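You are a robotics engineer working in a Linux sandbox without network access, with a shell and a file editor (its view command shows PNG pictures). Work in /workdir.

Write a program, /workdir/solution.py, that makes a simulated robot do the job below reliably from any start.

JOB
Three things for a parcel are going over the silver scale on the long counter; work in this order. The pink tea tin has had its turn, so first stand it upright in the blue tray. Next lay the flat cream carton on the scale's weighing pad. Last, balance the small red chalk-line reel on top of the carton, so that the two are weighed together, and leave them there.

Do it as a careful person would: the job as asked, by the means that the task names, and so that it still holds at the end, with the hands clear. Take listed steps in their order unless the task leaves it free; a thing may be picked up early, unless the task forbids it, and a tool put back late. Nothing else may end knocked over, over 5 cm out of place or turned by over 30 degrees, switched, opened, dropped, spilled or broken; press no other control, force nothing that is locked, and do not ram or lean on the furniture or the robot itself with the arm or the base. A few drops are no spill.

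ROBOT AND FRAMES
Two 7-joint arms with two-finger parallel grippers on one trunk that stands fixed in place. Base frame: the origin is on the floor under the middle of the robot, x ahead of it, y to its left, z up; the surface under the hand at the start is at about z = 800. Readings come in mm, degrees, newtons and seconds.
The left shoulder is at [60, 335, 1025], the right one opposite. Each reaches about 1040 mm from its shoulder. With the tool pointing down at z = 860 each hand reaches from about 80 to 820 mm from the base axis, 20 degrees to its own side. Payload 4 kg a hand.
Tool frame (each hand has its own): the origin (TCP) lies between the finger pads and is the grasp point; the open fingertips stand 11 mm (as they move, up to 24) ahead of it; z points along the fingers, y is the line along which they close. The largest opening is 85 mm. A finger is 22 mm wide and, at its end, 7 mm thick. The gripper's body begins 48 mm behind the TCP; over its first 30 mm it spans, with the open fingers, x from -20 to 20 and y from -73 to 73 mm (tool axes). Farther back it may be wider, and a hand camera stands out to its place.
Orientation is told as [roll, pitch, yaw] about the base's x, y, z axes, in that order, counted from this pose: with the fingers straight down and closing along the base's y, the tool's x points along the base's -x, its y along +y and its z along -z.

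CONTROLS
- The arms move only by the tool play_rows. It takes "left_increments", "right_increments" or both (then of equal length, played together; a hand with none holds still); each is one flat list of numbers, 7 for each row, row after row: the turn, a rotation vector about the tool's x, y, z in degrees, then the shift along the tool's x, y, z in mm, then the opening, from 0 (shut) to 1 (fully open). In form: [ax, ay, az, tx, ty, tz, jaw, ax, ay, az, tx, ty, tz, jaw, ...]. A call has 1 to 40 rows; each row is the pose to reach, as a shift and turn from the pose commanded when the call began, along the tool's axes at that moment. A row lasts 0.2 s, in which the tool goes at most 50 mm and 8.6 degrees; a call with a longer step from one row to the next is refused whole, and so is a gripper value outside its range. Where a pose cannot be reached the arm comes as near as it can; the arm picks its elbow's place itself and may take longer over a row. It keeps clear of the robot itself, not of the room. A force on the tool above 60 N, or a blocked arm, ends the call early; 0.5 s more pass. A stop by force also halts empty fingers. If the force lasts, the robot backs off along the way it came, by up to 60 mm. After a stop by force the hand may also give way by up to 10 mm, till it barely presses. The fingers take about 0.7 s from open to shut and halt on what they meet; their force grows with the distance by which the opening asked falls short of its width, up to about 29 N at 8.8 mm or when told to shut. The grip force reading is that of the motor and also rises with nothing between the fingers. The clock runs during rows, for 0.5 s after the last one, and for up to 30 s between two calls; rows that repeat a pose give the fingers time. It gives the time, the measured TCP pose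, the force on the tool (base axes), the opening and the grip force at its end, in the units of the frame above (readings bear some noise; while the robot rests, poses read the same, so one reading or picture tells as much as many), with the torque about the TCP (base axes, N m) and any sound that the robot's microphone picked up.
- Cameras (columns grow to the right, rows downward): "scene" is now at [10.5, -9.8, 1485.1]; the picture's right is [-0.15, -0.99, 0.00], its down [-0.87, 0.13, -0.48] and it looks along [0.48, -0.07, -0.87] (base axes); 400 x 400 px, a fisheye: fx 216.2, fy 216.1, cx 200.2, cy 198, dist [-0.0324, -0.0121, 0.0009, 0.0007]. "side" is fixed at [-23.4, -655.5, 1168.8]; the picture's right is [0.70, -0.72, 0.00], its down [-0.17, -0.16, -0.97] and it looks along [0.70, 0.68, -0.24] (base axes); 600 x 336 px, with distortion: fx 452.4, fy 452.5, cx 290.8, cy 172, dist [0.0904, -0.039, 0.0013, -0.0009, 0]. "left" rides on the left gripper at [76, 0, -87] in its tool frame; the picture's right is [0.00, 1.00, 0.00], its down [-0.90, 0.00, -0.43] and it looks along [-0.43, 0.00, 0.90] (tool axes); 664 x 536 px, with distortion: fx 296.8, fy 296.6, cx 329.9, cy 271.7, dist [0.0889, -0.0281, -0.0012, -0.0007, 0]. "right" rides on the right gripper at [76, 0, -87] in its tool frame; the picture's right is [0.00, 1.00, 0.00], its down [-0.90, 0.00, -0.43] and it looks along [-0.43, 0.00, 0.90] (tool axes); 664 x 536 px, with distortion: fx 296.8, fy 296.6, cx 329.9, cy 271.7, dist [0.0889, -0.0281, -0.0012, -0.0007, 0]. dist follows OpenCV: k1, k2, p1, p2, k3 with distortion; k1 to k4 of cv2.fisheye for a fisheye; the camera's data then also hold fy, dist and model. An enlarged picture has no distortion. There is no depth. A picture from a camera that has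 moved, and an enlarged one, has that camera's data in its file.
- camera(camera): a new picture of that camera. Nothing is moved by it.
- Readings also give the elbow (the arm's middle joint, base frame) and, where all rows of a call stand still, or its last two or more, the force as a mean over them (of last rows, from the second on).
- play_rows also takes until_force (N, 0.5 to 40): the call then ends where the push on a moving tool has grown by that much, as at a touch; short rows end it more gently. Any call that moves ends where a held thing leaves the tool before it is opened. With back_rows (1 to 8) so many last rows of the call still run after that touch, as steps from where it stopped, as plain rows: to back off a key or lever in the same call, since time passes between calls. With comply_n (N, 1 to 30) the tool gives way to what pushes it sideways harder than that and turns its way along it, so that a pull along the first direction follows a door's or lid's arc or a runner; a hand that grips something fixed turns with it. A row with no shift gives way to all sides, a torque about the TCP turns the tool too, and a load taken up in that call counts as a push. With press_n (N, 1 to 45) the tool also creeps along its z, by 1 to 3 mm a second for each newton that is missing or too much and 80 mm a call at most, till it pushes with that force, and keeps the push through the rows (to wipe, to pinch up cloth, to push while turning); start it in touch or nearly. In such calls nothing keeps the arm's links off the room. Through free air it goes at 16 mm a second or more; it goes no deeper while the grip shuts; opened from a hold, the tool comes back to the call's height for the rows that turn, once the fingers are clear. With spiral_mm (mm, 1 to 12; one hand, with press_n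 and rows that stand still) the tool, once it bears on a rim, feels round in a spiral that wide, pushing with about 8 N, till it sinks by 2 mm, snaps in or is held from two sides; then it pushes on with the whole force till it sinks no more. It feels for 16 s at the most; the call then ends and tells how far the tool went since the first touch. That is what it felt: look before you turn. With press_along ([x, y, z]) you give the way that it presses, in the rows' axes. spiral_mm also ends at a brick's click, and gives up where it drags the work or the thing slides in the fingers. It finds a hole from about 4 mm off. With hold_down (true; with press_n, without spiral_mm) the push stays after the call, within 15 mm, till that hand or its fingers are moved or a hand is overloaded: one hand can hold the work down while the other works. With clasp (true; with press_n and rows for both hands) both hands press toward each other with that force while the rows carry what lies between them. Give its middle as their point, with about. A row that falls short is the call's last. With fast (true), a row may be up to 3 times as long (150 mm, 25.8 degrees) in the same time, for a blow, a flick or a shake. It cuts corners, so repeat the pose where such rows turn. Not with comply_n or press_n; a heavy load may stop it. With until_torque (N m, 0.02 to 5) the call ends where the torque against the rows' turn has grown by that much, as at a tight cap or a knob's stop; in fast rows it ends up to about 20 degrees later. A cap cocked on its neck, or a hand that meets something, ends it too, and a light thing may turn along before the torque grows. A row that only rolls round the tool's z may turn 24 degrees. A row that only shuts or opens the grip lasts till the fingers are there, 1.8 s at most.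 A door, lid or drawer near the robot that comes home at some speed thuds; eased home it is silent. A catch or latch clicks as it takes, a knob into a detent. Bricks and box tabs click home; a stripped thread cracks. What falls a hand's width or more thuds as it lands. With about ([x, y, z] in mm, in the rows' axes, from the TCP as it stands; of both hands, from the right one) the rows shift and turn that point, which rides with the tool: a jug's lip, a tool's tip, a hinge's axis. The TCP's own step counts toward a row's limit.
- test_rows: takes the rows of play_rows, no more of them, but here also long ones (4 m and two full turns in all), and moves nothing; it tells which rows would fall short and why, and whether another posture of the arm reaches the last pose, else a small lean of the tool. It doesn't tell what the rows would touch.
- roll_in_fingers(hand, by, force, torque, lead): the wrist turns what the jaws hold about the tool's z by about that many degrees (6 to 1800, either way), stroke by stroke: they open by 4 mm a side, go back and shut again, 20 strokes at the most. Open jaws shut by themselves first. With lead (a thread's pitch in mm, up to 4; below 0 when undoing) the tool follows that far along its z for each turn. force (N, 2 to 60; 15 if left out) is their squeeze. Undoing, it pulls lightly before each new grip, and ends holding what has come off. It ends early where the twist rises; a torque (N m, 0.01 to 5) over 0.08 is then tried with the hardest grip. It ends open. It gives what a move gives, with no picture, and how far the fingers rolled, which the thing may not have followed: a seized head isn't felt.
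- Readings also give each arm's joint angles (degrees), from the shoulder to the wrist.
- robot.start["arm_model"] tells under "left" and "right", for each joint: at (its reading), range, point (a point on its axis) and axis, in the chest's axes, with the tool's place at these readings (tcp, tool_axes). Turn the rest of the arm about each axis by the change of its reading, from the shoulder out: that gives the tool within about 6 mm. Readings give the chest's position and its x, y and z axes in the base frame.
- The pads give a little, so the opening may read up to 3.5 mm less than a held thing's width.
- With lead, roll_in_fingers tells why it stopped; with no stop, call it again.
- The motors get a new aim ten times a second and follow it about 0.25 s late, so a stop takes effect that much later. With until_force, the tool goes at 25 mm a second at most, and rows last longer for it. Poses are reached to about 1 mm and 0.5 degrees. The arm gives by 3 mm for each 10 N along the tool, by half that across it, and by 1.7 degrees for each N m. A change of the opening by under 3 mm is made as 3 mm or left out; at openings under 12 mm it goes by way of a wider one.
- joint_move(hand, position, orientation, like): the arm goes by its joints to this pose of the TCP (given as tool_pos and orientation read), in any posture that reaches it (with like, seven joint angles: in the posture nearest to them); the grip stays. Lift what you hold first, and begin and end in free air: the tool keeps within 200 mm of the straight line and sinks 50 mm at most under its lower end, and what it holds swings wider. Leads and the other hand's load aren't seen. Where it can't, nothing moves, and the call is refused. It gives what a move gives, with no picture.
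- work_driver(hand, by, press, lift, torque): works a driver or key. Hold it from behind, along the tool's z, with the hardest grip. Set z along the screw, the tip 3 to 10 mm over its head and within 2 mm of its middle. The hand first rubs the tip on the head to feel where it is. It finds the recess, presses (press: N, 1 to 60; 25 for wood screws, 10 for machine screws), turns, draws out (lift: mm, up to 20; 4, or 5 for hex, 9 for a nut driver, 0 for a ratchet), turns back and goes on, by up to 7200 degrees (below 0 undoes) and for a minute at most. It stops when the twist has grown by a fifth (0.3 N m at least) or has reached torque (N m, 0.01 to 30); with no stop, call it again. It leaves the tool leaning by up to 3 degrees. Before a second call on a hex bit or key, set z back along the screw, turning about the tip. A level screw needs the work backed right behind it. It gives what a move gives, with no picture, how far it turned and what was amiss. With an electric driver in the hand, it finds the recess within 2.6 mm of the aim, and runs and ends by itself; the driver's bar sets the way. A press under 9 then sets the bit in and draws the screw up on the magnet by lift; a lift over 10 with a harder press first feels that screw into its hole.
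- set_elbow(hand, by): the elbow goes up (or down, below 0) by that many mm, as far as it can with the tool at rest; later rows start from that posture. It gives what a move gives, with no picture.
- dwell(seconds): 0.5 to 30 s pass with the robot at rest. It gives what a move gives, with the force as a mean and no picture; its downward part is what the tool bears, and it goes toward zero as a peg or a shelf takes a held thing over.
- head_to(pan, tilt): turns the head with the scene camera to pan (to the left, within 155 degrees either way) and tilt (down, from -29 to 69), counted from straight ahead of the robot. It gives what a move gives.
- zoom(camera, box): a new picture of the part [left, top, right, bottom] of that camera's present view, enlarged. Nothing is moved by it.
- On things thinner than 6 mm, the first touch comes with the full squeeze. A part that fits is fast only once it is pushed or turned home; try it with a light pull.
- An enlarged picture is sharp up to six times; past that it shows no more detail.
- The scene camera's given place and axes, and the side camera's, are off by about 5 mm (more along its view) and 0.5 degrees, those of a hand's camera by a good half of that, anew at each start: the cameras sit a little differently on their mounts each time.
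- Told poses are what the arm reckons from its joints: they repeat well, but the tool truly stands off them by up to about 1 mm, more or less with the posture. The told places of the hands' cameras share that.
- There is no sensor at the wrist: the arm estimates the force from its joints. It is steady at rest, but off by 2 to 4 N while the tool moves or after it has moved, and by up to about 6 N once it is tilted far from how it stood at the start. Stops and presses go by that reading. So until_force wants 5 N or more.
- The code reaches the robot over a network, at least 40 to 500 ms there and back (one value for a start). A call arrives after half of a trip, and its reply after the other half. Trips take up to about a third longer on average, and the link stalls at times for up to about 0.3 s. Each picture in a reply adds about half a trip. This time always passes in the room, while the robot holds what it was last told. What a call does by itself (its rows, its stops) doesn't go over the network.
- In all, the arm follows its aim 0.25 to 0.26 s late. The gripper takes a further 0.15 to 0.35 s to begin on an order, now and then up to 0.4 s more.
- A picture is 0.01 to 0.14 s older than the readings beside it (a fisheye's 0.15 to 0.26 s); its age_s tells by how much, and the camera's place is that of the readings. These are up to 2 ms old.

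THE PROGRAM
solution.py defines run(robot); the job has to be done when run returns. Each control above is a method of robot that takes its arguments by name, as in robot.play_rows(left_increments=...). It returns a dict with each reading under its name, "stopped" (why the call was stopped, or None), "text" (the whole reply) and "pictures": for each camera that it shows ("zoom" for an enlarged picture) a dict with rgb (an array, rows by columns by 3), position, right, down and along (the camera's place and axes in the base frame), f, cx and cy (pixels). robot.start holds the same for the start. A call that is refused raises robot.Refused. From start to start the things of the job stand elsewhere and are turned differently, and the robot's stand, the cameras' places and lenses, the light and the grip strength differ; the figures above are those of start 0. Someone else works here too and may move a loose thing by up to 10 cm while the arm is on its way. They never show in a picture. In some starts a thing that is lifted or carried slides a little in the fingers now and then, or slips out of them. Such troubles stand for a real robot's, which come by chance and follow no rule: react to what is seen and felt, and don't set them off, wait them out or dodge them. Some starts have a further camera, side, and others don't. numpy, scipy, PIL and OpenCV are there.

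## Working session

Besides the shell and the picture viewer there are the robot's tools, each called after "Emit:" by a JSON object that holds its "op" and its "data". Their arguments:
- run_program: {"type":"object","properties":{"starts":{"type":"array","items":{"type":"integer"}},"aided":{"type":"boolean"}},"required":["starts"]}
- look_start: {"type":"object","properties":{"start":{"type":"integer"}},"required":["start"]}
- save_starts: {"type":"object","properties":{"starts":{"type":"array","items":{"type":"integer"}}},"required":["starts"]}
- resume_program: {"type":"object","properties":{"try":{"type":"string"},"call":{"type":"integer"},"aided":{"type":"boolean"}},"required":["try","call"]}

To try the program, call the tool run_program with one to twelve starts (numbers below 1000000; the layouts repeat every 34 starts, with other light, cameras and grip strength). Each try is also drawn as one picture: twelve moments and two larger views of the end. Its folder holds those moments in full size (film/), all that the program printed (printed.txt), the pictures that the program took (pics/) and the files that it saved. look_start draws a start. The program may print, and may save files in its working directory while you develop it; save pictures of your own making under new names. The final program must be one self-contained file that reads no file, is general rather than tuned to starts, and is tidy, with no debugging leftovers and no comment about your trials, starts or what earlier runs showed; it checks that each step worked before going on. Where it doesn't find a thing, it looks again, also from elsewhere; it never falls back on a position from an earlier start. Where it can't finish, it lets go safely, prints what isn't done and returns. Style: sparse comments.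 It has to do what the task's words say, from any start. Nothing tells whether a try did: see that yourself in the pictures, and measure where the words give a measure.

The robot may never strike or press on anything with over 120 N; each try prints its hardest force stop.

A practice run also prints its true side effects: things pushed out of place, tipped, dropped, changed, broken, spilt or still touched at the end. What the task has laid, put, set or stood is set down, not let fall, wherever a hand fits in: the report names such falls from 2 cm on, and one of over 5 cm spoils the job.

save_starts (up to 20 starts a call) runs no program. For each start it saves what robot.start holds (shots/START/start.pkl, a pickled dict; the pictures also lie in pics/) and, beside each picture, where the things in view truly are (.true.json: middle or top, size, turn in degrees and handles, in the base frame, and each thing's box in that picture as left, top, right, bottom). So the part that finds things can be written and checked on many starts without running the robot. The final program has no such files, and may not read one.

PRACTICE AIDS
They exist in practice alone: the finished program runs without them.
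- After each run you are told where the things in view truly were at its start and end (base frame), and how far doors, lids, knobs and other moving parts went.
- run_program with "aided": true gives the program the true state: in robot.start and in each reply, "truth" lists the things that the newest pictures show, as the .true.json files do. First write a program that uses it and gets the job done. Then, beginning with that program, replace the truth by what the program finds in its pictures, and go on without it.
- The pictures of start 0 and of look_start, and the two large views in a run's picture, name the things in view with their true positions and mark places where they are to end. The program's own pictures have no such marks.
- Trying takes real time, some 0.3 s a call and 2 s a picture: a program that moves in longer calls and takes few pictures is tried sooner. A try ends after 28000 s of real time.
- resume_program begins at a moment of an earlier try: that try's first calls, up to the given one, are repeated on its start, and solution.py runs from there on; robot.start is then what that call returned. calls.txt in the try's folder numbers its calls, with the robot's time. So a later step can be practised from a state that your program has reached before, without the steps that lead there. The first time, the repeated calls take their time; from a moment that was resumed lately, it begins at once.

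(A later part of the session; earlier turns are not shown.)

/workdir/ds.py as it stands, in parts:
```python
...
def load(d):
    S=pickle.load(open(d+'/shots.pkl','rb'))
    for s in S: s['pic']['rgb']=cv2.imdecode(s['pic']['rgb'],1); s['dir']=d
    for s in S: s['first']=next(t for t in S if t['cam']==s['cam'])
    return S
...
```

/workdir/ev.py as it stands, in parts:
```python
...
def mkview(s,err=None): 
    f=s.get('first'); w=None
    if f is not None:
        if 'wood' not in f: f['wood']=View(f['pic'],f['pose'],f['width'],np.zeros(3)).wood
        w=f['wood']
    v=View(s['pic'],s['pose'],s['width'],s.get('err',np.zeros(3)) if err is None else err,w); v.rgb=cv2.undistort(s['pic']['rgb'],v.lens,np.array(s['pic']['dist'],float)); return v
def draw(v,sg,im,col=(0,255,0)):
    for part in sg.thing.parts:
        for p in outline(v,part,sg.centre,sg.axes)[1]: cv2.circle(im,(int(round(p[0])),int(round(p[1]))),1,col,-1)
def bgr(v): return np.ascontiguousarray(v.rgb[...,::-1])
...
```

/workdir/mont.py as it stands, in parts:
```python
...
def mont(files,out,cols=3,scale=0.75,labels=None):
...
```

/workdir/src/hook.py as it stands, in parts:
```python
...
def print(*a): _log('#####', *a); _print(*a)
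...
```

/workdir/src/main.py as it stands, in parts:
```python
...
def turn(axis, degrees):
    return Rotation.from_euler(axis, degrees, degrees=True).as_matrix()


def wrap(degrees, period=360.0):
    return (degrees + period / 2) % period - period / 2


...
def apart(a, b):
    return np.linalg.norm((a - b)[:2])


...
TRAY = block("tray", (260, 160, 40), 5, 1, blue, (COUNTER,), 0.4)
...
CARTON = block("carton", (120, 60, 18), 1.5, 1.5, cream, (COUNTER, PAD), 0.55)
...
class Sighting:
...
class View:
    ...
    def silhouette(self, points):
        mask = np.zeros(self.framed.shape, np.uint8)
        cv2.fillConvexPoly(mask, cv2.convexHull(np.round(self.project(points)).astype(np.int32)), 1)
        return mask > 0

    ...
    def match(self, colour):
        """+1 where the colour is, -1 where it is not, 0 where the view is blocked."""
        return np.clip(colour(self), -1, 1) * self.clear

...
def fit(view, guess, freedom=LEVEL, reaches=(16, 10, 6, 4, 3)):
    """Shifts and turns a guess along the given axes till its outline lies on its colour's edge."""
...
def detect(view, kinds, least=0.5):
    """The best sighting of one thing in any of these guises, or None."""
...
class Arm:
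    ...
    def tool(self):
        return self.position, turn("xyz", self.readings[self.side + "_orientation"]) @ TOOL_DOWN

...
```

View /workdir/m.png

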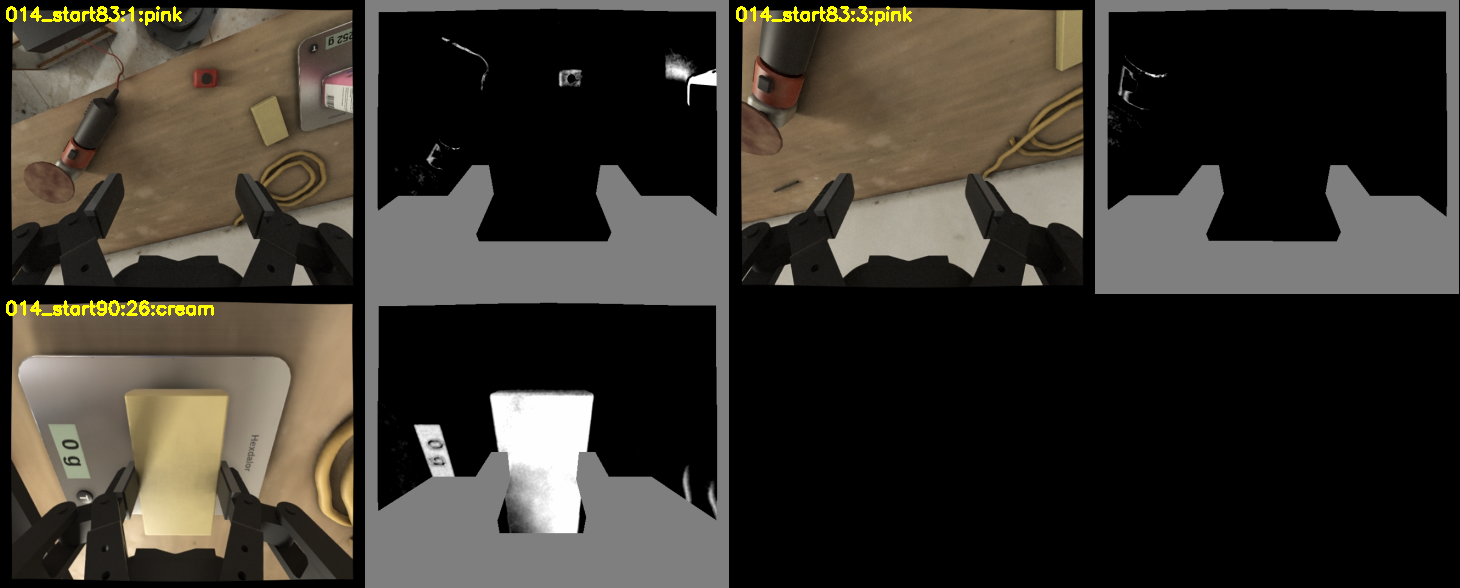

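```bash
cd /workdir && cat > t11.py <<'EOF'
from ev import *
import re
out=[]; ims=[]
for d in sorted(glob.glob('runs/01[34]_*')+glob.glob('runs/009_*')):
    S=load(d)
    for i,s in enumerate(S):
        if not s['tag'].startswith('carry<put_on<lay'): continue
        v=mkview(s); t=s['truth']['small carton']
        g=Sighting(CARTON,np.array(t['centre'],float),turn('z',t['yaw']))
        a=fit(v,g,(np.eye(3),[v.tool[1][:,1]]),(12,12,8,5,3,2)); b=fit(v,g,(np.eye(3),[v.tool[1][:,1],v.tool[1][:,2]]),(12,12,8,5,3,2))
        out.append((a.support,b.support,*(a.centre-g.centre),*(b.centre-g.centre)))
        if a.support<0.6 and len(ims)<2:
            im=bgr(v); m=v.match(cream); im[(m>0)&(cv2.erode((m>0).astype(np.uint8),np.ones((3,3),np.uint8))==0)]=(0,0,255); draw(v,a,im); ims.append(im[120:500,130:530])
o=np.array(out); print(len(o)); print(np.percentile(o,[0,5,25,50,95,100],axis=0).round(2))
mont(ims,'m.png',cols=2,scale=1)
EOF
python3 t11.py
```

```text
68
[[ 0.55  0.56 -5.1  -4.81 -4.64 -5.08 -4.9  -3.33]
 [ 0.65  0.65 -2.8  -3.35 -3.32 -2.59 -3.44 -3.13]
 [ 0.78  0.79 -1.08 -2.02 -2.26 -1.2  -2.   -2.28]
 [ 0.86  0.85 -0.23 -1.45 -1.85 -0.19 -1.44 -1.88]
 [ 1.    1.    1.82  0.09 -0.71  1.64  0.28 -0.74]
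 [ 1.    1.    4.33  1.85 -0.49  4.26  2.06 -0.42]]
```

View /workdir/m.png

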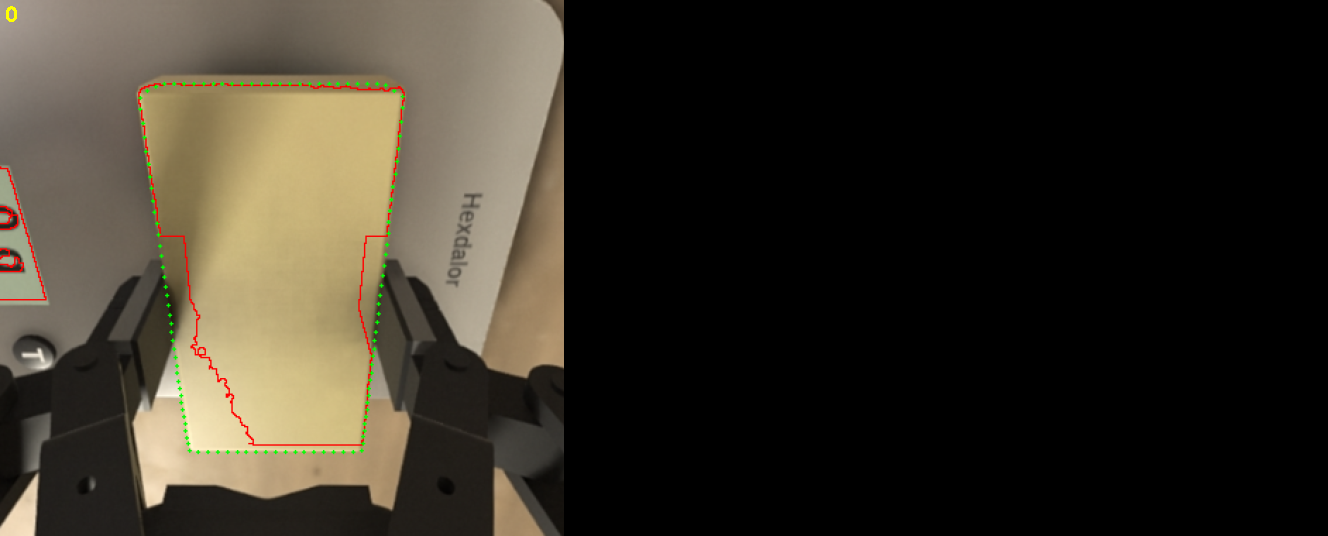

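```bash
cd /workdir && python3 - <<'EOF'
import glob,re,collections
import numpy as np
FILL={'tea tin':.7,'tray':.4,'scale':.45,'carton':.55,'reel':.5,'fingers':.01}
D=collections.defaultdict(list)
for d in glob.glob('runs/009_*')+glob.glob('runs/010_*')+glob.glob('runs/01[34]_*'):
    look=''
    for l in open(d+'/log.txt'):
        m=re.match(r'\s+look (\d+) \w+ (\S+)',l)
        if m: n=m.group(1); look='<'.join(m.group(2).split('<')[:2])
        m=re.match(r'\s+(detect|measure|in_hand|fit) (\D+?)(\(.*\))? \[([^\]]*)\].* sup (\S+) vis (\S+) fill (\S+)',l)
        if m:
            s,v,f=map(float,m.groups()[4:]); q=s*min(1,v/.6)*min(1,f/FILL[m.group(2)])**3
            D[look,m.group(1),m.group(2)].append((q,s,v,f,d[5:]+':'+n))
for k,v in sorted(D.items()):
    if k[1]=='fit' and k[0].startswith('look_down'): continue
    v.sort(); a=np.array([x[:4] for x in v])
    print(' '.join(k)[:44].ljust(44),len(v),'q',a[:3,0].round(2),'minsup %.2f minvis %.2f'%(a[:,1].min(),a[:,2].min()),v[0][4])
EOF
```

```text
calibrate<prepare fit fingers                36 q [0.53 0.56 0.57] minsup 0.53 minvis 1.00 013_start76:0
carry<put_on fit carton                      37 q [0.78 0.78 0.79] minsup 0.88 minvis 0.48 014_start83:39
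carry<put_on fit scale                       39 q [0.76 0.85 0.85] minsup 0.76 minvis 0.61 013_start75:26
carry<put_on in_hand carton                  76 q [0.52 0.6  0.61] minsup 0.52 minvis 0.56 014_start90:26
carry<put_on in_hand reel                    75 q [0.56 0.57 0.59] minsup 0.65 minvis 0.51 010_start49:44
close_in<pick_up fit carton                  128 q [0. 0. 0.] minsup 0.00 minvis 0.00 009_start29:21
close_in<pick_up fit reel                    119 q [0.  0.8 0.8] minsup 0.00 minvis 0.00 010_start46:38
held_lid<carry_tin in_hand tea tin           144 q [0.91 0.92 0.92] minsup 0.91 minvis 0.73 013_start74:8
look_down_on<find_pad detect scale           79 q [0.81 0.82 0.83] minsup 0.81 minvis 0.77 014_start85:17
look_down_on<inspect detect carton           162 q [0.77 0.82 0.82] minsup 0.77 minvis 0.96 013_start76:38
look_down_on<inspect detect reel             79 q [0.92 0.93 0.93] minsup 0.92 minvis 0.68 013_start73:31
look_down_on<inspect measure carton          162 q [0.77 0.82 0.82] minsup 0.77 minvis 0.96 013_start76:38
look_down_on<inspect measure reel            79 q [0.92 0.93 0.93] minsup 0.92 minvis 0.68 013_start73:31
put_tin_in_tray<stand_tin_in_tray fit tray   28 q [0.08 0.1  0.6 ] minsup 0.33 minvis 0.98 014_start80:12
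search<find_pad detect scale                 65 q [0.54 0.81 0.84] minsup 0.75 minvis 0.43 013_start68:25
search<find_tray detect tray                 152 q [0.76 0.8  0.8 ] minsup 0.76 minvis 0.89 014_start91:2
search<inspect detect carton                 36 q [0.6  0.68 0.7 ] minsup 0.89 minvis 0.36 014_start82:19
search<inspect detect reel                   36 q [0.52 0.58 0.62] minsup 0.66 minvis 0.31 013_start76:30
search<stand_tin_in_tray detect tea tin      40 q [0.59 0.61 0.7 ] minsup 0.71 minvis 0.37 010_start52:1
see_lid<face_tin fit tea tin                 170 q [0.89 0.89 0.94] minsup 0.89 minvis 1.00 013_start76:5
see_lid<put_tin_in_tray fit tea tin          56 q [0.88 0.9  0.92] minsup 0.88 minvis 1.00 013_start77:15
see_lid<stand_tin_in_tray fit tea tin        16 q [0.97 0.97 0.98] minsup 0.97 minvis 1.00 009_start3:15
see_lid<take_tin fit tea tin                 46 q [0.96 0.96 0.97] minsup 0.96 minvis 1.00 009_start2:5
stand_tin_in_tray<persist fit tea tin        8 q [0.97 0.98 0.98] minsup 0.97 minvis 1.00 009_start3:16
stand_tin_in_tray<persist fit tray           8 q [0.6  0.64 0.76] minsup 0.60 minvis 0.98 009_start2:12
stands_in<stand_tin_in_tray fit tea tin      28 q [0.93 0.93 0.94] minsup 0.93 minvis 1.00 013_start77:16
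take_tin<stand_tin_in_tray in_hand tea tin   36 q [0.85 0.89 0.89] minsup 0.85 minvis 0.79 013_start74:7
```

```bash
cd /workdir && cat > t12.py <<'EOF'
from ev import *
out=[]
for d in sorted(glob.glob('runs/00[6-9]_*')+glob.glob('runs/01[0-4]_*')):
    S=load(d); n=0
    for i,s in enumerate(S):
        if s['cam']=='left' and not s['tag'].startswith('search') and n<2:
            n+=1
            tray=detect(mkview(S[max(j for j in range(i) if S[j]['cam']=='left')]),[TRAY]); v=mkview(s)
            now=fit(v,tray); sil=v.silhouette(tray.points)
            beyond=cv2.distanceTransform(1-sil.astype(np.uint8),cv2.DIST_L2,5)
            stray=((v.match(blue)>0.5)&(beyond>5)&(beyond<50)).sum()/sil.sum()
            out.append((now.support,apart(now.centre,tray.centre),abs(wrap(now.yaw-tray.yaw,90)),stray,d[5:]+':%d'%i))
print(len(out))
for k,rev in ((0,False),(1,True),(3,True)):
    print([('%.3f'%o[k],o[4]) for o in sorted(out,key=lambda o:o[k],reverse=rev)[:6]])
EOF
python3 t12.py; grep -h -A1 "look.*close_in" runs/009_*/log.txt runs/01[034]_*/log.txt | grep "fit " | awk '{print $(NF-4),$(NF-2),$NF,$2}' | sort -n | awk '$1>0' | head -8
```

```text
77
[('0.333', '010_start46:12'), ('0.358', '014_start80:12'), ('0.367', '007_start12:12'), ('0.550', '006_start12:17'), ('0.575', '006_start12:12'), ('0.583', '007_start20:11')]
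[('2.788', '006_start4:11'), ('2.564', '007_start20:11'), ('2.266', '013_start72:12'), ('2.258', '014_start91:12'), ('2.163', '012_start60:18'), ('1.883', '010_start46:12')]
[('0.002', '008_start25:12'), ('0.001', '013_start72:12'), ('0.001', '009_start3:12'), ('0.000', '006_start3:12'), ('0.000', '006_start4:11'), ('0.000', '011_start38:12')]
0.38 0.93 0.73 carton
0.41 1.00 0.54 carton
0.80 0.93 0.97 carton
0.80 1.00 0.62 reel(55,
0.80 1.00 0.71 reel(55,
0.81 0.98 0.96 carton
0.82 1.00 0.65 reel(55,
0.82 1.00 0.73 reel(55,
```

```bash
cd /workdir && wc -l src/main.py && sed -n 1,520p src/main.py
```

```text
1004 src/main.py
"""Tea tin into the tray, carton onto the scale's pad, chalk-line reel onto the carton.

The right arm does the work. The left one only lends its camera. Things are found
by their colour and measured by fitting their known shape to their outline.
Lengths are in mm, angles in degrees.
"""
from contextlib import suppress
from dataclasses import dataclass, replace
from itertools import product

import cv2
import numpy as np
from scipy.optimize import least_squares
from scipy.spatial.transform import Rotation

COUNTER = 800.0
TRAY_FLOOR = COUNTER + 4
TRAY_RIM = COUNTER + 40
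PAD = COUNTER + 18
CARTON_TOP = PAD + 18
TRAVEL = COUNTER + 165      # a hand pointing down clears everything from here up

PAD_FROM_MIDDLE = 18.0      # the pad's middle lies this far from the scale's, away from the display
DISPLAY_FROM_MIDDLE = 86.0
TIN_WIDTH = 74.0
LID_ABOVE_FOOT = 107.0
TIN_GRIP_HEIGHT = 72.0      # the tin is taken from the side by its body, not by its lid
TIN_GRIP_SHORT = 12.0       # short of the tin's axis, to keep the knuckles off it
TIN_LEAN = 72.0
TIN_STANDOFF = 70.0

FULL_OPENING = 85.0
UP = np.array([0.0, 0.0, 1.0])
TOOL_DOWN = np.diag([-1.0, 1.0, -1.0])
ELBOW_UP = [10, 12, -18, 78, 4, 92, 120]

# Hand poses (x, y, z, yaw, lean) to search from, low or near enough to stay clear of wall shelves.
VIEWPOINTS = {
    "right": [(410, -130, 1140, -20, 0), (500, -200, 1070, -20, -18), (430, 40, 1070, -90, 15),
              (420, -300, 1070, -110, 20), (580, -120, 1020, -170, 15), (450, 100, 1040, -90, -5)],
    "left": [(410, 320, 1140, 10, 0), (430, 440, 1100, 25, -10), (400, 220, 1140, 10, 10)],
}
PARKED = (380, 500, 1130, 25, 0)


class Setback(Exception):
    """A try at a step went wrong; the step may be begun again."""


class Unfinished(Exception):
    """The job cannot go on."""


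# ---------------------------------------------------------------- geometry

def turn(axis, degrees):
    return Rotation.from_euler(axis, degrees, degrees=True).as_matrix()


def wrap(degrees, period=360.0):
    return (degrees + period / 2) % period - period / 2


def attitude(yaw, lean):
    """Tool axes, turned by yaw, with the fingers raised by lean toward the camera's side."""
    return turn("z", yaw) @ turn("y", lean) @ TOOL_DOWN


def ahead(yaw):
    """The level direction in which leaning fingers point."""
    return -turn("z", yaw)[:, 0]


def at_height(point, z):
    return np.array([point[0], point[1], z])


def apart(a, b):
    return np.linalg.norm((a - b)[:2])


def over_counter(points):
    """False toward the wall behind the counter and the floor before it, which are as grey as the scale."""
    return (points[..., 0] > 260) & (points[..., 0] < 860)


def fingertip(opening):
    """How far the fingertips stand ahead of the TCP; they swing on 57 mm links."""
    return np.sqrt(57.0 ** 2 - (opening / 2 - 5) ** 2) - 32


def corners(x, y, z):
    return np.array(list(product(x, y, z)), float)


def rounded_box(size, corner, bevel):
    half = np.array(size) / 2
    points = []
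    for rise, around in product(np.radians([0, 30, 60, 90]), np.radians([0, 22.5, 45, 67.5, 90])):
        radius = corner - bevel * (1 - np.cos(rise))
        points.append([half[0] - corner + radius * np.cos(around),
                       half[1] - corner + radius * np.sin(around),
                       half[2] - bevel * (1 - np.sin(rise))])
    return (corners((-1, 1), (-1, 1), (-1, 1))[:, None] * np.array(points)).reshape(-1, 3)


def grid(centre, axes, half, step):
    """Points in the plane of the first two axes; rows run along the first."""
    u, v = np.meshgrid(*(np.arange(-(h // step), h // step + 1) * step for h in half), indexing="ij")
    return centre + u[..., None] * axes[:, 0] + v[..., None] * axes[:, 1]


# ---------------------------------------------------------------- things

def pink(view):
    return np.minimum(view.red - 0.07, -0.13 - view.yellow) / 0.06


def red(view):
    return np.minimum((view.red - 0.24) / 0.15, (0.1 - np.abs(view.yellow + 0.125)) / 0.04)


def blue(view):
    return np.minimum((-0.27 - view.yellow) / 0.1, (-0.04 - view.red) / 0.06)


def cream(view):
    return np.minimum((view.yellow - view.red - 0.075) / 0.06, (0.1 * view.yellow - 0.035 - view.red) / 0.025)


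def cream_or_red(view):
    return np.maximum(cream(view), red(view))


def silver(view):
    return np.minimum((-0.18 - view.yellow - 1.5 * view.red) / 0.08, -blue(view))


def display_green(view):
    return np.minimum(-0.15 - view.red, view.yellow + 0.22) / 0.03


def not_wood(view):
    return np.maximum(np.abs(view.yellow - 0.02) - 0.11, np.abs(view.red - 0.03) - 0.085) / 0.03


def charcoal(view):
    grey = np.minimum((-0.09 - view.yellow) / 0.07, (0.1 - view.light) / 0.3)
    return np.maximum(grey, (-0.75 - view.light) / 0.3)


@dataclass
class Thing:
    """Convex parts about the thing's middle, and a colour that is positive on it."""
    name: str
    size: tuple
    parts: list
    colour: object
    levels: tuple = (COUNTER,)      # heights that its underside may rest at
    fill: float = 0.5               # least share of its silhouette that shows the colour

    def tipped(self, order):
        return replace(self, size=tuple(self.size[i] for i in order), parts=[p[:, order] for p in self.parts])


def block(name, size, corner, bevel, colour, levels, fill):
    return Thing(name, size, [rounded_box(size, corner, bevel)], colour, levels, fill)


def finger_pads(opening):
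    pad = rounded_box((22.8, 36.6, 7), 6, 0.3)[:, [0, 2, 1]] + (0, opening / 2 + 3.5, -8.4)
    pad[pad[:, 2] < -8.4, 2] = -26.7
    return Thing("fingers", (23, opening + 14, 37), [pad, pad * (1, -1, 1)], charcoal)


LID = block("tea tin", (76.4, 76.4, 20), 14, 2, pink,
            tuple(z + LID_ABOVE_FOOT - 10 for z in (PAD, COUNTER)), 0.7)
TRAY = block("tray", (260, 160, 40), 5, 1, blue, (COUNTER,), 0.4)
SCALE = block("scale", (220, 170, 8), 18, 1, silver, (PAD - 8,), 0.45)
CARTON = block("carton", (120, 60, 18), 1.5, 1.5, cream, (COUNTER, PAD), 0.55)
CARTON_BARE_OR_LOADED = [CARTON, replace(CARTON, colour=cream_or_red)]
REEL = block("reel", (55, 40, 26), 9.5, 8, red, (COUNTER, PAD, CARTON_TOP), 0.5)
REEL_ANY_WAY_UP = [REEL, REEL.tipped([0, 2, 1]), REEL.tipped([1, 2, 0])]


@dataclass
class Sighting:
    thing: Thing
    centre: np.ndarray
    axes: np.ndarray
    support: float = 0.0    # share of the visible outline that lies on the colour's edge
    visible: float = 0.0
    fill: float = 0.0

    @property
    def yaw(self):
        return np.degrees(np.arctan2(self.axes[1, 0], self.axes[0, 0]))

    @property
    def tilt(self):
        return np.degrees(np.arccos(np.clip(self.axes[2, 2], -1, 1)))

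    @property
    def points(self):
        return np.vstack(self.thing.parts) @ self.axes.T + self.centre

    @property
    def underside(self):
        return self.centre[2] - self.thing.size[2] / 2

    @property
    def quality(self):
        return self.support * min(1.0, self.visible / 0.6) * min(1.0, self.fill / self.thing.fill) ** 3

    def local(self, point):
        return (point - self.centre) @ self.axes

    def moved_from(self, other):
        return apart(self.centre, other.centre) > 5 or abs(wrap(self.yaw - other.yaw, 90)) > 6

    def carried(self, before, after):
        """Where it is once the tool that holds it has gone from one pose to the other."""
        spin = after[1] @ before[1].T
        return replace(self, centre=after[0] + spin @ (self.centre - before[0]), axes=spin @ self.axes)


# ---------------------------------------------------------------- vision

LEVEL = (np.eye(3)[:2], [UP])
UPRIGHT = (np.eye(3), [UP])
FREE = (np.eye(3), np.eye(3))


class View:
    """An undistorted hand-camera picture, its colours counted from the counter's."""

    def __init__(self, picture, tool, opening, camera_error, wood=None):
        self.tool = tool
        self.eye = np.array(picture["position"], float) + tool[1] @ camera_error
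        self.axes = np.array([picture["right"], picture["down"], picture["along"]], float)
        self.lens = np.array([[picture["f"], 0, picture["cx"]], [0, picture["fy"], picture["cy"]], [0, 0, 1]])
        dist = np.array(picture["dist"], float)
        rgb = cv2.GaussianBlur(cv2.undistort(picture["rgb"].astype(np.float32), self.lens, dist), (0, 0), 1.0)
        framed = cv2.undistort(np.ones(rgb.shape[:2], np.float32), self.lens, dist) > 0.99
        self.framed = cv2.erode(framed.astype(np.uint8), np.ones((5, 5), np.uint8), borderValue=0) > 0
        self.clear = self.framed & ~self.covered_by_gripper(opening)

        r, g, b = np.log(rgb + 8).transpose(2, 0, 1)
        tones = np.array([r - g, g - b, g])
        self.wood = self.counter_tones(tones) if wood is None else wood
        self.red, self.yellow, self.light = tones - self.wood[:, None, None]

    def counter_tones(self, tones):
        pixels = self.project(grid(np.array([570.0, self.eye[1], COUNTER]), np.eye(3), (200, 330), 5))
        seen = self.sample(self.clear, pixels) > 0.99
        return np.array([np.median(self.sample(tone, pixels)[seen]) for tone in tones])

    def covered_by_gripper(self, opening):
        gap, tip = opening / 2, fingertip(opening)
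        pad = corners((-13, 13), (gap - 2, gap + 10), (tip - 42, tip + 2))
        links = np.vstack([corners((-20, 20), (gap - 2, gap + 28), (tip - 58, tip - 38)),
                           corners((-20, 20), (8, 75), (-75, -70))])
        palm = corners((-22, 22), (-45, 45), (-75, -52))
        position, axes = self.tool
        parts = [palm, pad, links, pad * (1, -1, 1), links * (1, -1, 1)]
        return np.any([self.silhouette(part @ axes.T + position) for part in parts], axis=0)

    def silhouette(self, points):
        mask = np.zeros(self.framed.shape, np.uint8)
        cv2.fillConvexPoly(mask, cv2.convexHull(np.round(self.project(points)).astype(np.int32)), 1)
        return mask > 0

    def depth(self, points):
        return (points - self.eye) @ self.axes[2]

    def project(self, points):
        rays = (points - self.eye) @ self.axes.T @ self.lens.T
        return rays[..., :2] / np.maximum(rays[..., 2:], 1.0)

    def match(self, colour):
        """+1 where the colour is, -1 where it is not, 0 where the view is blocked."""
        return np.clip(colour(self), -1, 1) * self.clear

    def sample(self, image, pixels):
        pixels = np.clip(pixels, -10, 5000).astype(np.float32)
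        return cv2.remap(image.astype(np.float32), pixels[..., 0], pixels[..., 1], cv2.INTER_LINEAR)

    def share(self, image, points):
        """The share of these points at which the image is positive."""
        return (self.sample(image, self.project(points)) > 0).mean()


def candidates(view, thing, count=3):
    """Level poses at which a patch of the colour has about the thing's size."""
    size = np.array(thing.size[:2])
    step, margin = max(2.5, size.min() / 16), max(10.0, 0.15 * size.min())
    height = np.mean(thing.levels) + thing.size[2] / 2
    places = grid(np.array([570.0, 0.0, height]), np.eye(3), (400, 760), step)
    plan = view.sample(view.match(thing.colour), view.project(places))
    offsets = grid(np.zeros(3), np.eye(3), [np.hypot(*size) / 2 + margin] * 2, step)
    yaws = np.arange(0, 90 if size[0] == size[1] else 180, 7.5)
    scores = []
    for yaw in yaws:
        beyond = (np.abs(offsets @ turn("z", yaw))[..., :2] - size / 2).max(-1)
        inside, ring = beyond < 0, (beyond > 0) & (beyond < margin)
        kernel = (inside / inside.sum() - 0.7 * ring / ring.sum()).astype(np.float32)
        scores.append(cv2.filter2D(plan, -1, kernel, borderType=cv2.BORDER_CONSTANT))
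    best, which = np.max(scores, 0) * over_counter(places), np.argmax(scores, 0)
    for _ in range(count):
        cell = np.unravel_index(best.argmax(), best.shape)
        if best[cell] < 0.4:
            return
        yield Sighting(thing, places[cell], turn("z", yaws[which[cell]]))
        best[np.linalg.norm(places - places[cell], axis=-1) < 0.7 * size.min()] = -1


def outline(view, part, centre, axes, count=120):
    """Points along a part's silhouette, in its own frame, with their pixels and outward normals."""
    pixels = view.project(part @ axes.T + centre)
    start = cv2.convexHull(pixels.astype(np.float32), returnPoints=False).ravel()
    end = np.roll(start, -1)
    edges = pixels[end] - pixels[start]
    lengths = np.linalg.norm(edges, axis=1) + 1e-9
    ends = np.cumsum(lengths)
    marks = (np.arange(count) + 0.5) / count * ends[-1]
    edge = np.searchsorted(ends, marks)
    back = ((ends[edge] - marks) / lengths[edge])[:, None]
    points = part[start[edge]] * back + part[end[edge]] * (1 - back)
    at = view.project(points @ axes.T + centre)
    normals = edges[edge][:, ::-1] * (1, -1) / lengths[edge, None]
    normals *= np.sign(((at - at.mean(0)) * normals).sum(1))[:, None]
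    return points, at, normals


def edges_near(view, match, pose, reach):
    """The outline's points and normals, the pixels where the colour ends nearby, and which of those count."""
    lines = [outline(view, part, pose.centre, pose.axes) for part in pose.thing.parts]
    points, pixels, normals = (np.vstack(column) for column in zip(*lines))
    steps = np.arange(-int(reach) - 4, int(reach) + 4.5, 0.5)
    across = pixels[:, None] + steps[:, None] * normals[:, None]
    kernel = np.array([[1, 2, 3, 4, 5, 6, 6, 0, -6, -6, -5, -4, -3, -2, -1]], np.float32) / 54
    drop = cv2.filter2D(view.sample(match, across), -1, kernel, borderType=cv2.BORDER_REPLICATE)
    clear = cv2.erode(view.sample(view.clear, across), np.ones((1, 13), np.uint8)) > 0.99
    drop *= clear & (np.abs(steps) <= reach)
    best = (drop * (1 - 0.4 * (steps / reach) ** 2)).argmax(1)
    found = drop[np.arange(len(best)), best] > 0.35
    return points, normals, pixels + steps[best, None] * normals, found, clear[:, len(steps) // 2]


def fit(view, guess, freedom=LEVEL, reaches=(16, 10, 6, 4, 3)):
    """Shifts and turns a guess along the given axes till its outline lies on its colour's edge."""
    match = view.match(guess.thing.colour)
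    shifts, turns = (np.array(axes, float).reshape(-1, 3) for axes in freedom)
    pose = Sighting(guess.thing, guess.centre, guess.axes)
    zoom = view.lens[0, 0] / max(view.depth(pose.centre), 40.0)

    def changed(p):
        spin = Rotation.from_rotvec(p[len(shifts):] @ turns, degrees=True).as_matrix()
        return Sighting(pose.thing, pose.centre + p[:len(shifts)] @ shifts, spin @ pose.axes)

    def misses(trial, points, normals, pixels):
        return ((view.project(points @ trial.axes.T + trial.centre) - pixels) * normals).sum(1)

    for reach in reaches:
        if view.depth(pose.points).min() < 15:
            return pose
        *edges, found, _ = edges_near(view, match, pose, max(3.0, reach * zoom))
        if found.sum() < 20:
            return pose
        solved = least_squares(lambda p: np.concatenate([misses(changed(p), *edges)[found], 0.05 * p]),
                               np.zeros(len(shifts) + len(turns)), loss="cauchy",
                               f_scale=max(0.7, reach * zoom / 4), max_nfev=15)
        pose = changed(solved.x)
    *edges, found, visible = edges_near(view, match, pose, 3 + 3 * zoom)
    agreed = found & visible & (np.abs(misses(pose, *edges)) <= 1.2 + 1.2 * zoom)
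    inside = match[view.silhouette(pose.points) & view.clear]
    return replace(pose, support=agreed.sum() / max(visible.sum(), 1), visible=visible.mean(),
                   fill=(inside > 0).sum() / max(inside.size, 1))


def best_of(sightings, least):
    return max((s for s in sightings if s.quality >= least), key=lambda s: s.quality, default=None)


def resting(view, guess, yaw):
    """Fits of the guess at each height that the thing may rest at, along the same line of sight."""
    for level in guess.thing.levels:
        share = (level + guess.thing.size[2] / 2 - view.eye[2]) / (guess.centre[2] - view.eye[2])
        centre = view.eye + share * (guess.centre - view.eye)
        yield fit(view, Sighting(guess.thing, centre, turn("z", yaw)))


def detect(view, kinds, least=0.5):
    """The best sighting of one thing in any of these guises, or None."""
    sightings = []
    for thing in kinds:
        for guess, spin in product(candidates(view, thing), (0, 25, -25, 90)):
            sightings += [s for s in resting(view, guess, guess.yaw + spin) if over_counter(s.centre)]
            if best_of(sightings, 0.9):
                return best_of(sightings, 0.9)
    return best_of(sightings, least)


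def measure(view, kinds):
    """From close by: the thing at rest on a level top, or else leaning on something."""
    level = detect(view, kinds, least=0.2)
    if level is None:
        return None
    free = fit(view, level, FREE)
    lowest = free.points[:, 2].min()
    plausible = free.tilt < 40 and COUNTER - 6 < lowest < CARTON_TOP + 6
    propped = max(free.thing.size) * np.sin(np.radians(free.tilt)) > 15
    if plausible and free.quality >= level.quality + (0 if propped else 0.06):
        return best_of([free], 0.7)
    return best_of([level], 0.7)


def in_hand(view, guesses):
    """A held thing can slide in the fingers and pivot about the line along which they close."""
    freedom = (np.eye(3), [view.tool[1][:, 1]])
    return best_of((fit(view, guess, freedom, (12, 12, 8, 5, 3, 2)) for guess in guesses), 0.45)


def stays_put(view, seen):
    """Whether a thing, even if mostly hidden now, is still where it was seen."""
    now = fit(view, seen)
    silhouette = view.silhouette(seen.points)
    beyond = cv2.distanceTransform(1 - silhouette.astype(np.uint8), cv2.DIST_L2, 5)
    stray = (view.match(seen.thing.colour) > 0.5) & (beyond > 5) & (beyond < 50)
    return now.support > 0.25 and not now.moved_from(seen) and stray.sum() < 0.008 * silhouette.sum()


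def pad_of(view, scale):
    """The weighing pad's middle, or None if the display does not show at either end of the scale."""
    top = at_height(scale.centre, PAD)
    for end in (scale.axes[:, 0], -scale.axes[:, 0]):
        display = grid(top + DISPLAY_FROM_MIDDLE * end, scale.axes, (10, 28), 2)
        if view.share(view.match(display_green), display) > 0.7:
            return top - PAD_FROM_MIDDLE * end
    return None


def free_spot(view, tray, yaw):
    """The place on the tray's floor where the tin, turned by yaw, has the most room, and that room."""
    step = 2.0
    floor = grid(at_height(tray.centre, TRAY_FLOOR + 6), tray.axes, np.array(TRAY.size[:2]) / 2 - 5, step)
    taken = (view.sample(view.match(blue), view.project(floor)) <= 0).astype(np.uint8)
    taken = cv2.morphologyEx(taken, cv2.MORPH_OPEN, np.ones((4, 4), np.uint8))
    taken[[0, -1]] = taken[:, [0, -1]] = 1
    room = cv2.distanceTransform(1 - taken, cv2.DIST_L2, 5) * step
    offsets = grid(np.zeros(3), tray.axes, (TIN_WIDTH, TIN_WIDTH), step) @ turn("z", yaw)
    footprint = (np.abs(offsets).max(-1) <= TIN_WIDTH / 2) & (np.linalg.norm(offsets, axis=-1) <= 0.65 * TIN_WIDTH)
    room = cv2.erode(room, footprint.astype(np.uint8))
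    off_middle = np.linalg.norm((floor - tray.centre)[..., :2], axis=-1)
    cell = np.unravel_index((np.minimum(room, 20) - 0.1 * off_middle).argmax(), room.shape)
    return at_height(floor[cell], TRAY_FLOOR), room[cell]


# ---------------------------------------------------------------- arms

class Arm:
    """One arm. Its tool always closes along a level line, so yaw and lean tell its attitude."""

    def __init__(self, robot, side, readings):
        self.robot, self.side, self.readings = robot, side, readings
        model = robot.start["arm_model"][side]
        shoulder, elbow, wrist = np.array(model["point"])[[1, 3, 5]]
        self.shoulder = shoulder + robot.start["chest position"]
        self.span = np.linalg.norm(elbow - shoulder) + np.linalg.norm(wrist - elbow)
        self.hand_length = np.linalg.norm(model["tcp"] - wrist)
        self.opening = FULL_OPENING
        self.camera_error = np.zeros(3)
        self.wood = None
        self.aimed_yaw = 0.0
        self.gripping = False

    @property
    def position(self):
        return np.array(self.readings[self.side + "_tool_pos"], float)

    @property
    def tool(self):
        return self.position, turn("xyz", self.readings[self.side + "_orientation"]) @ TOOL_DOWN

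    @property
    def yaw(self):
        closing = self.tool[1][:, 1]
        return self.aimed_yaw + wrap(np.degrees(np.arctan2(-closing[0], closing[1])) - self.aimed_yaw)

    @property
    def lean(self):
        fingers = self.tool[1][:, 2]
        return np.degrees(np.arctan2(fingers @ ahead(self.yaw), -fingers[2]))

    @property
    def width(self):
        return self.readings[self.side + "_gripper_width"]

    @property
    def holding(self):
        return self.gripping and self.width > self.opening + 1.5

    def slack(self, position, yaw, lean):
        """How much farther the arm could stretch at this pose."""
        wrist = position - self.hand_length * attitude(yaw, lean)[:, 2]
        return self.span - np.linalg.norm(wrist - self.shoulder)

    def slack_between(self, start, end):
        return min(self.slack(pose[:3], *pose[3:]) for pose in np.linspace(start, end, 9)[1:])

    def drawn_in(self, position, attitudes):
        position = np.array(position, float)
        while min(self.slack(position, *a) for a in attitudes) < 25 and apart(position, self.shoulder) > 300:
            position[:2] += 0.02 * (self.shoulder - position)[:2]
        return position

    def can_turn_to(self, position, yaw):
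        """Whether the last joint stays well inside its range."""
        x, y = (position - self.shoulder)[:2]
        return -290 <= yaw - np.degrees(np.arctan2(y, x)) <= -22
```

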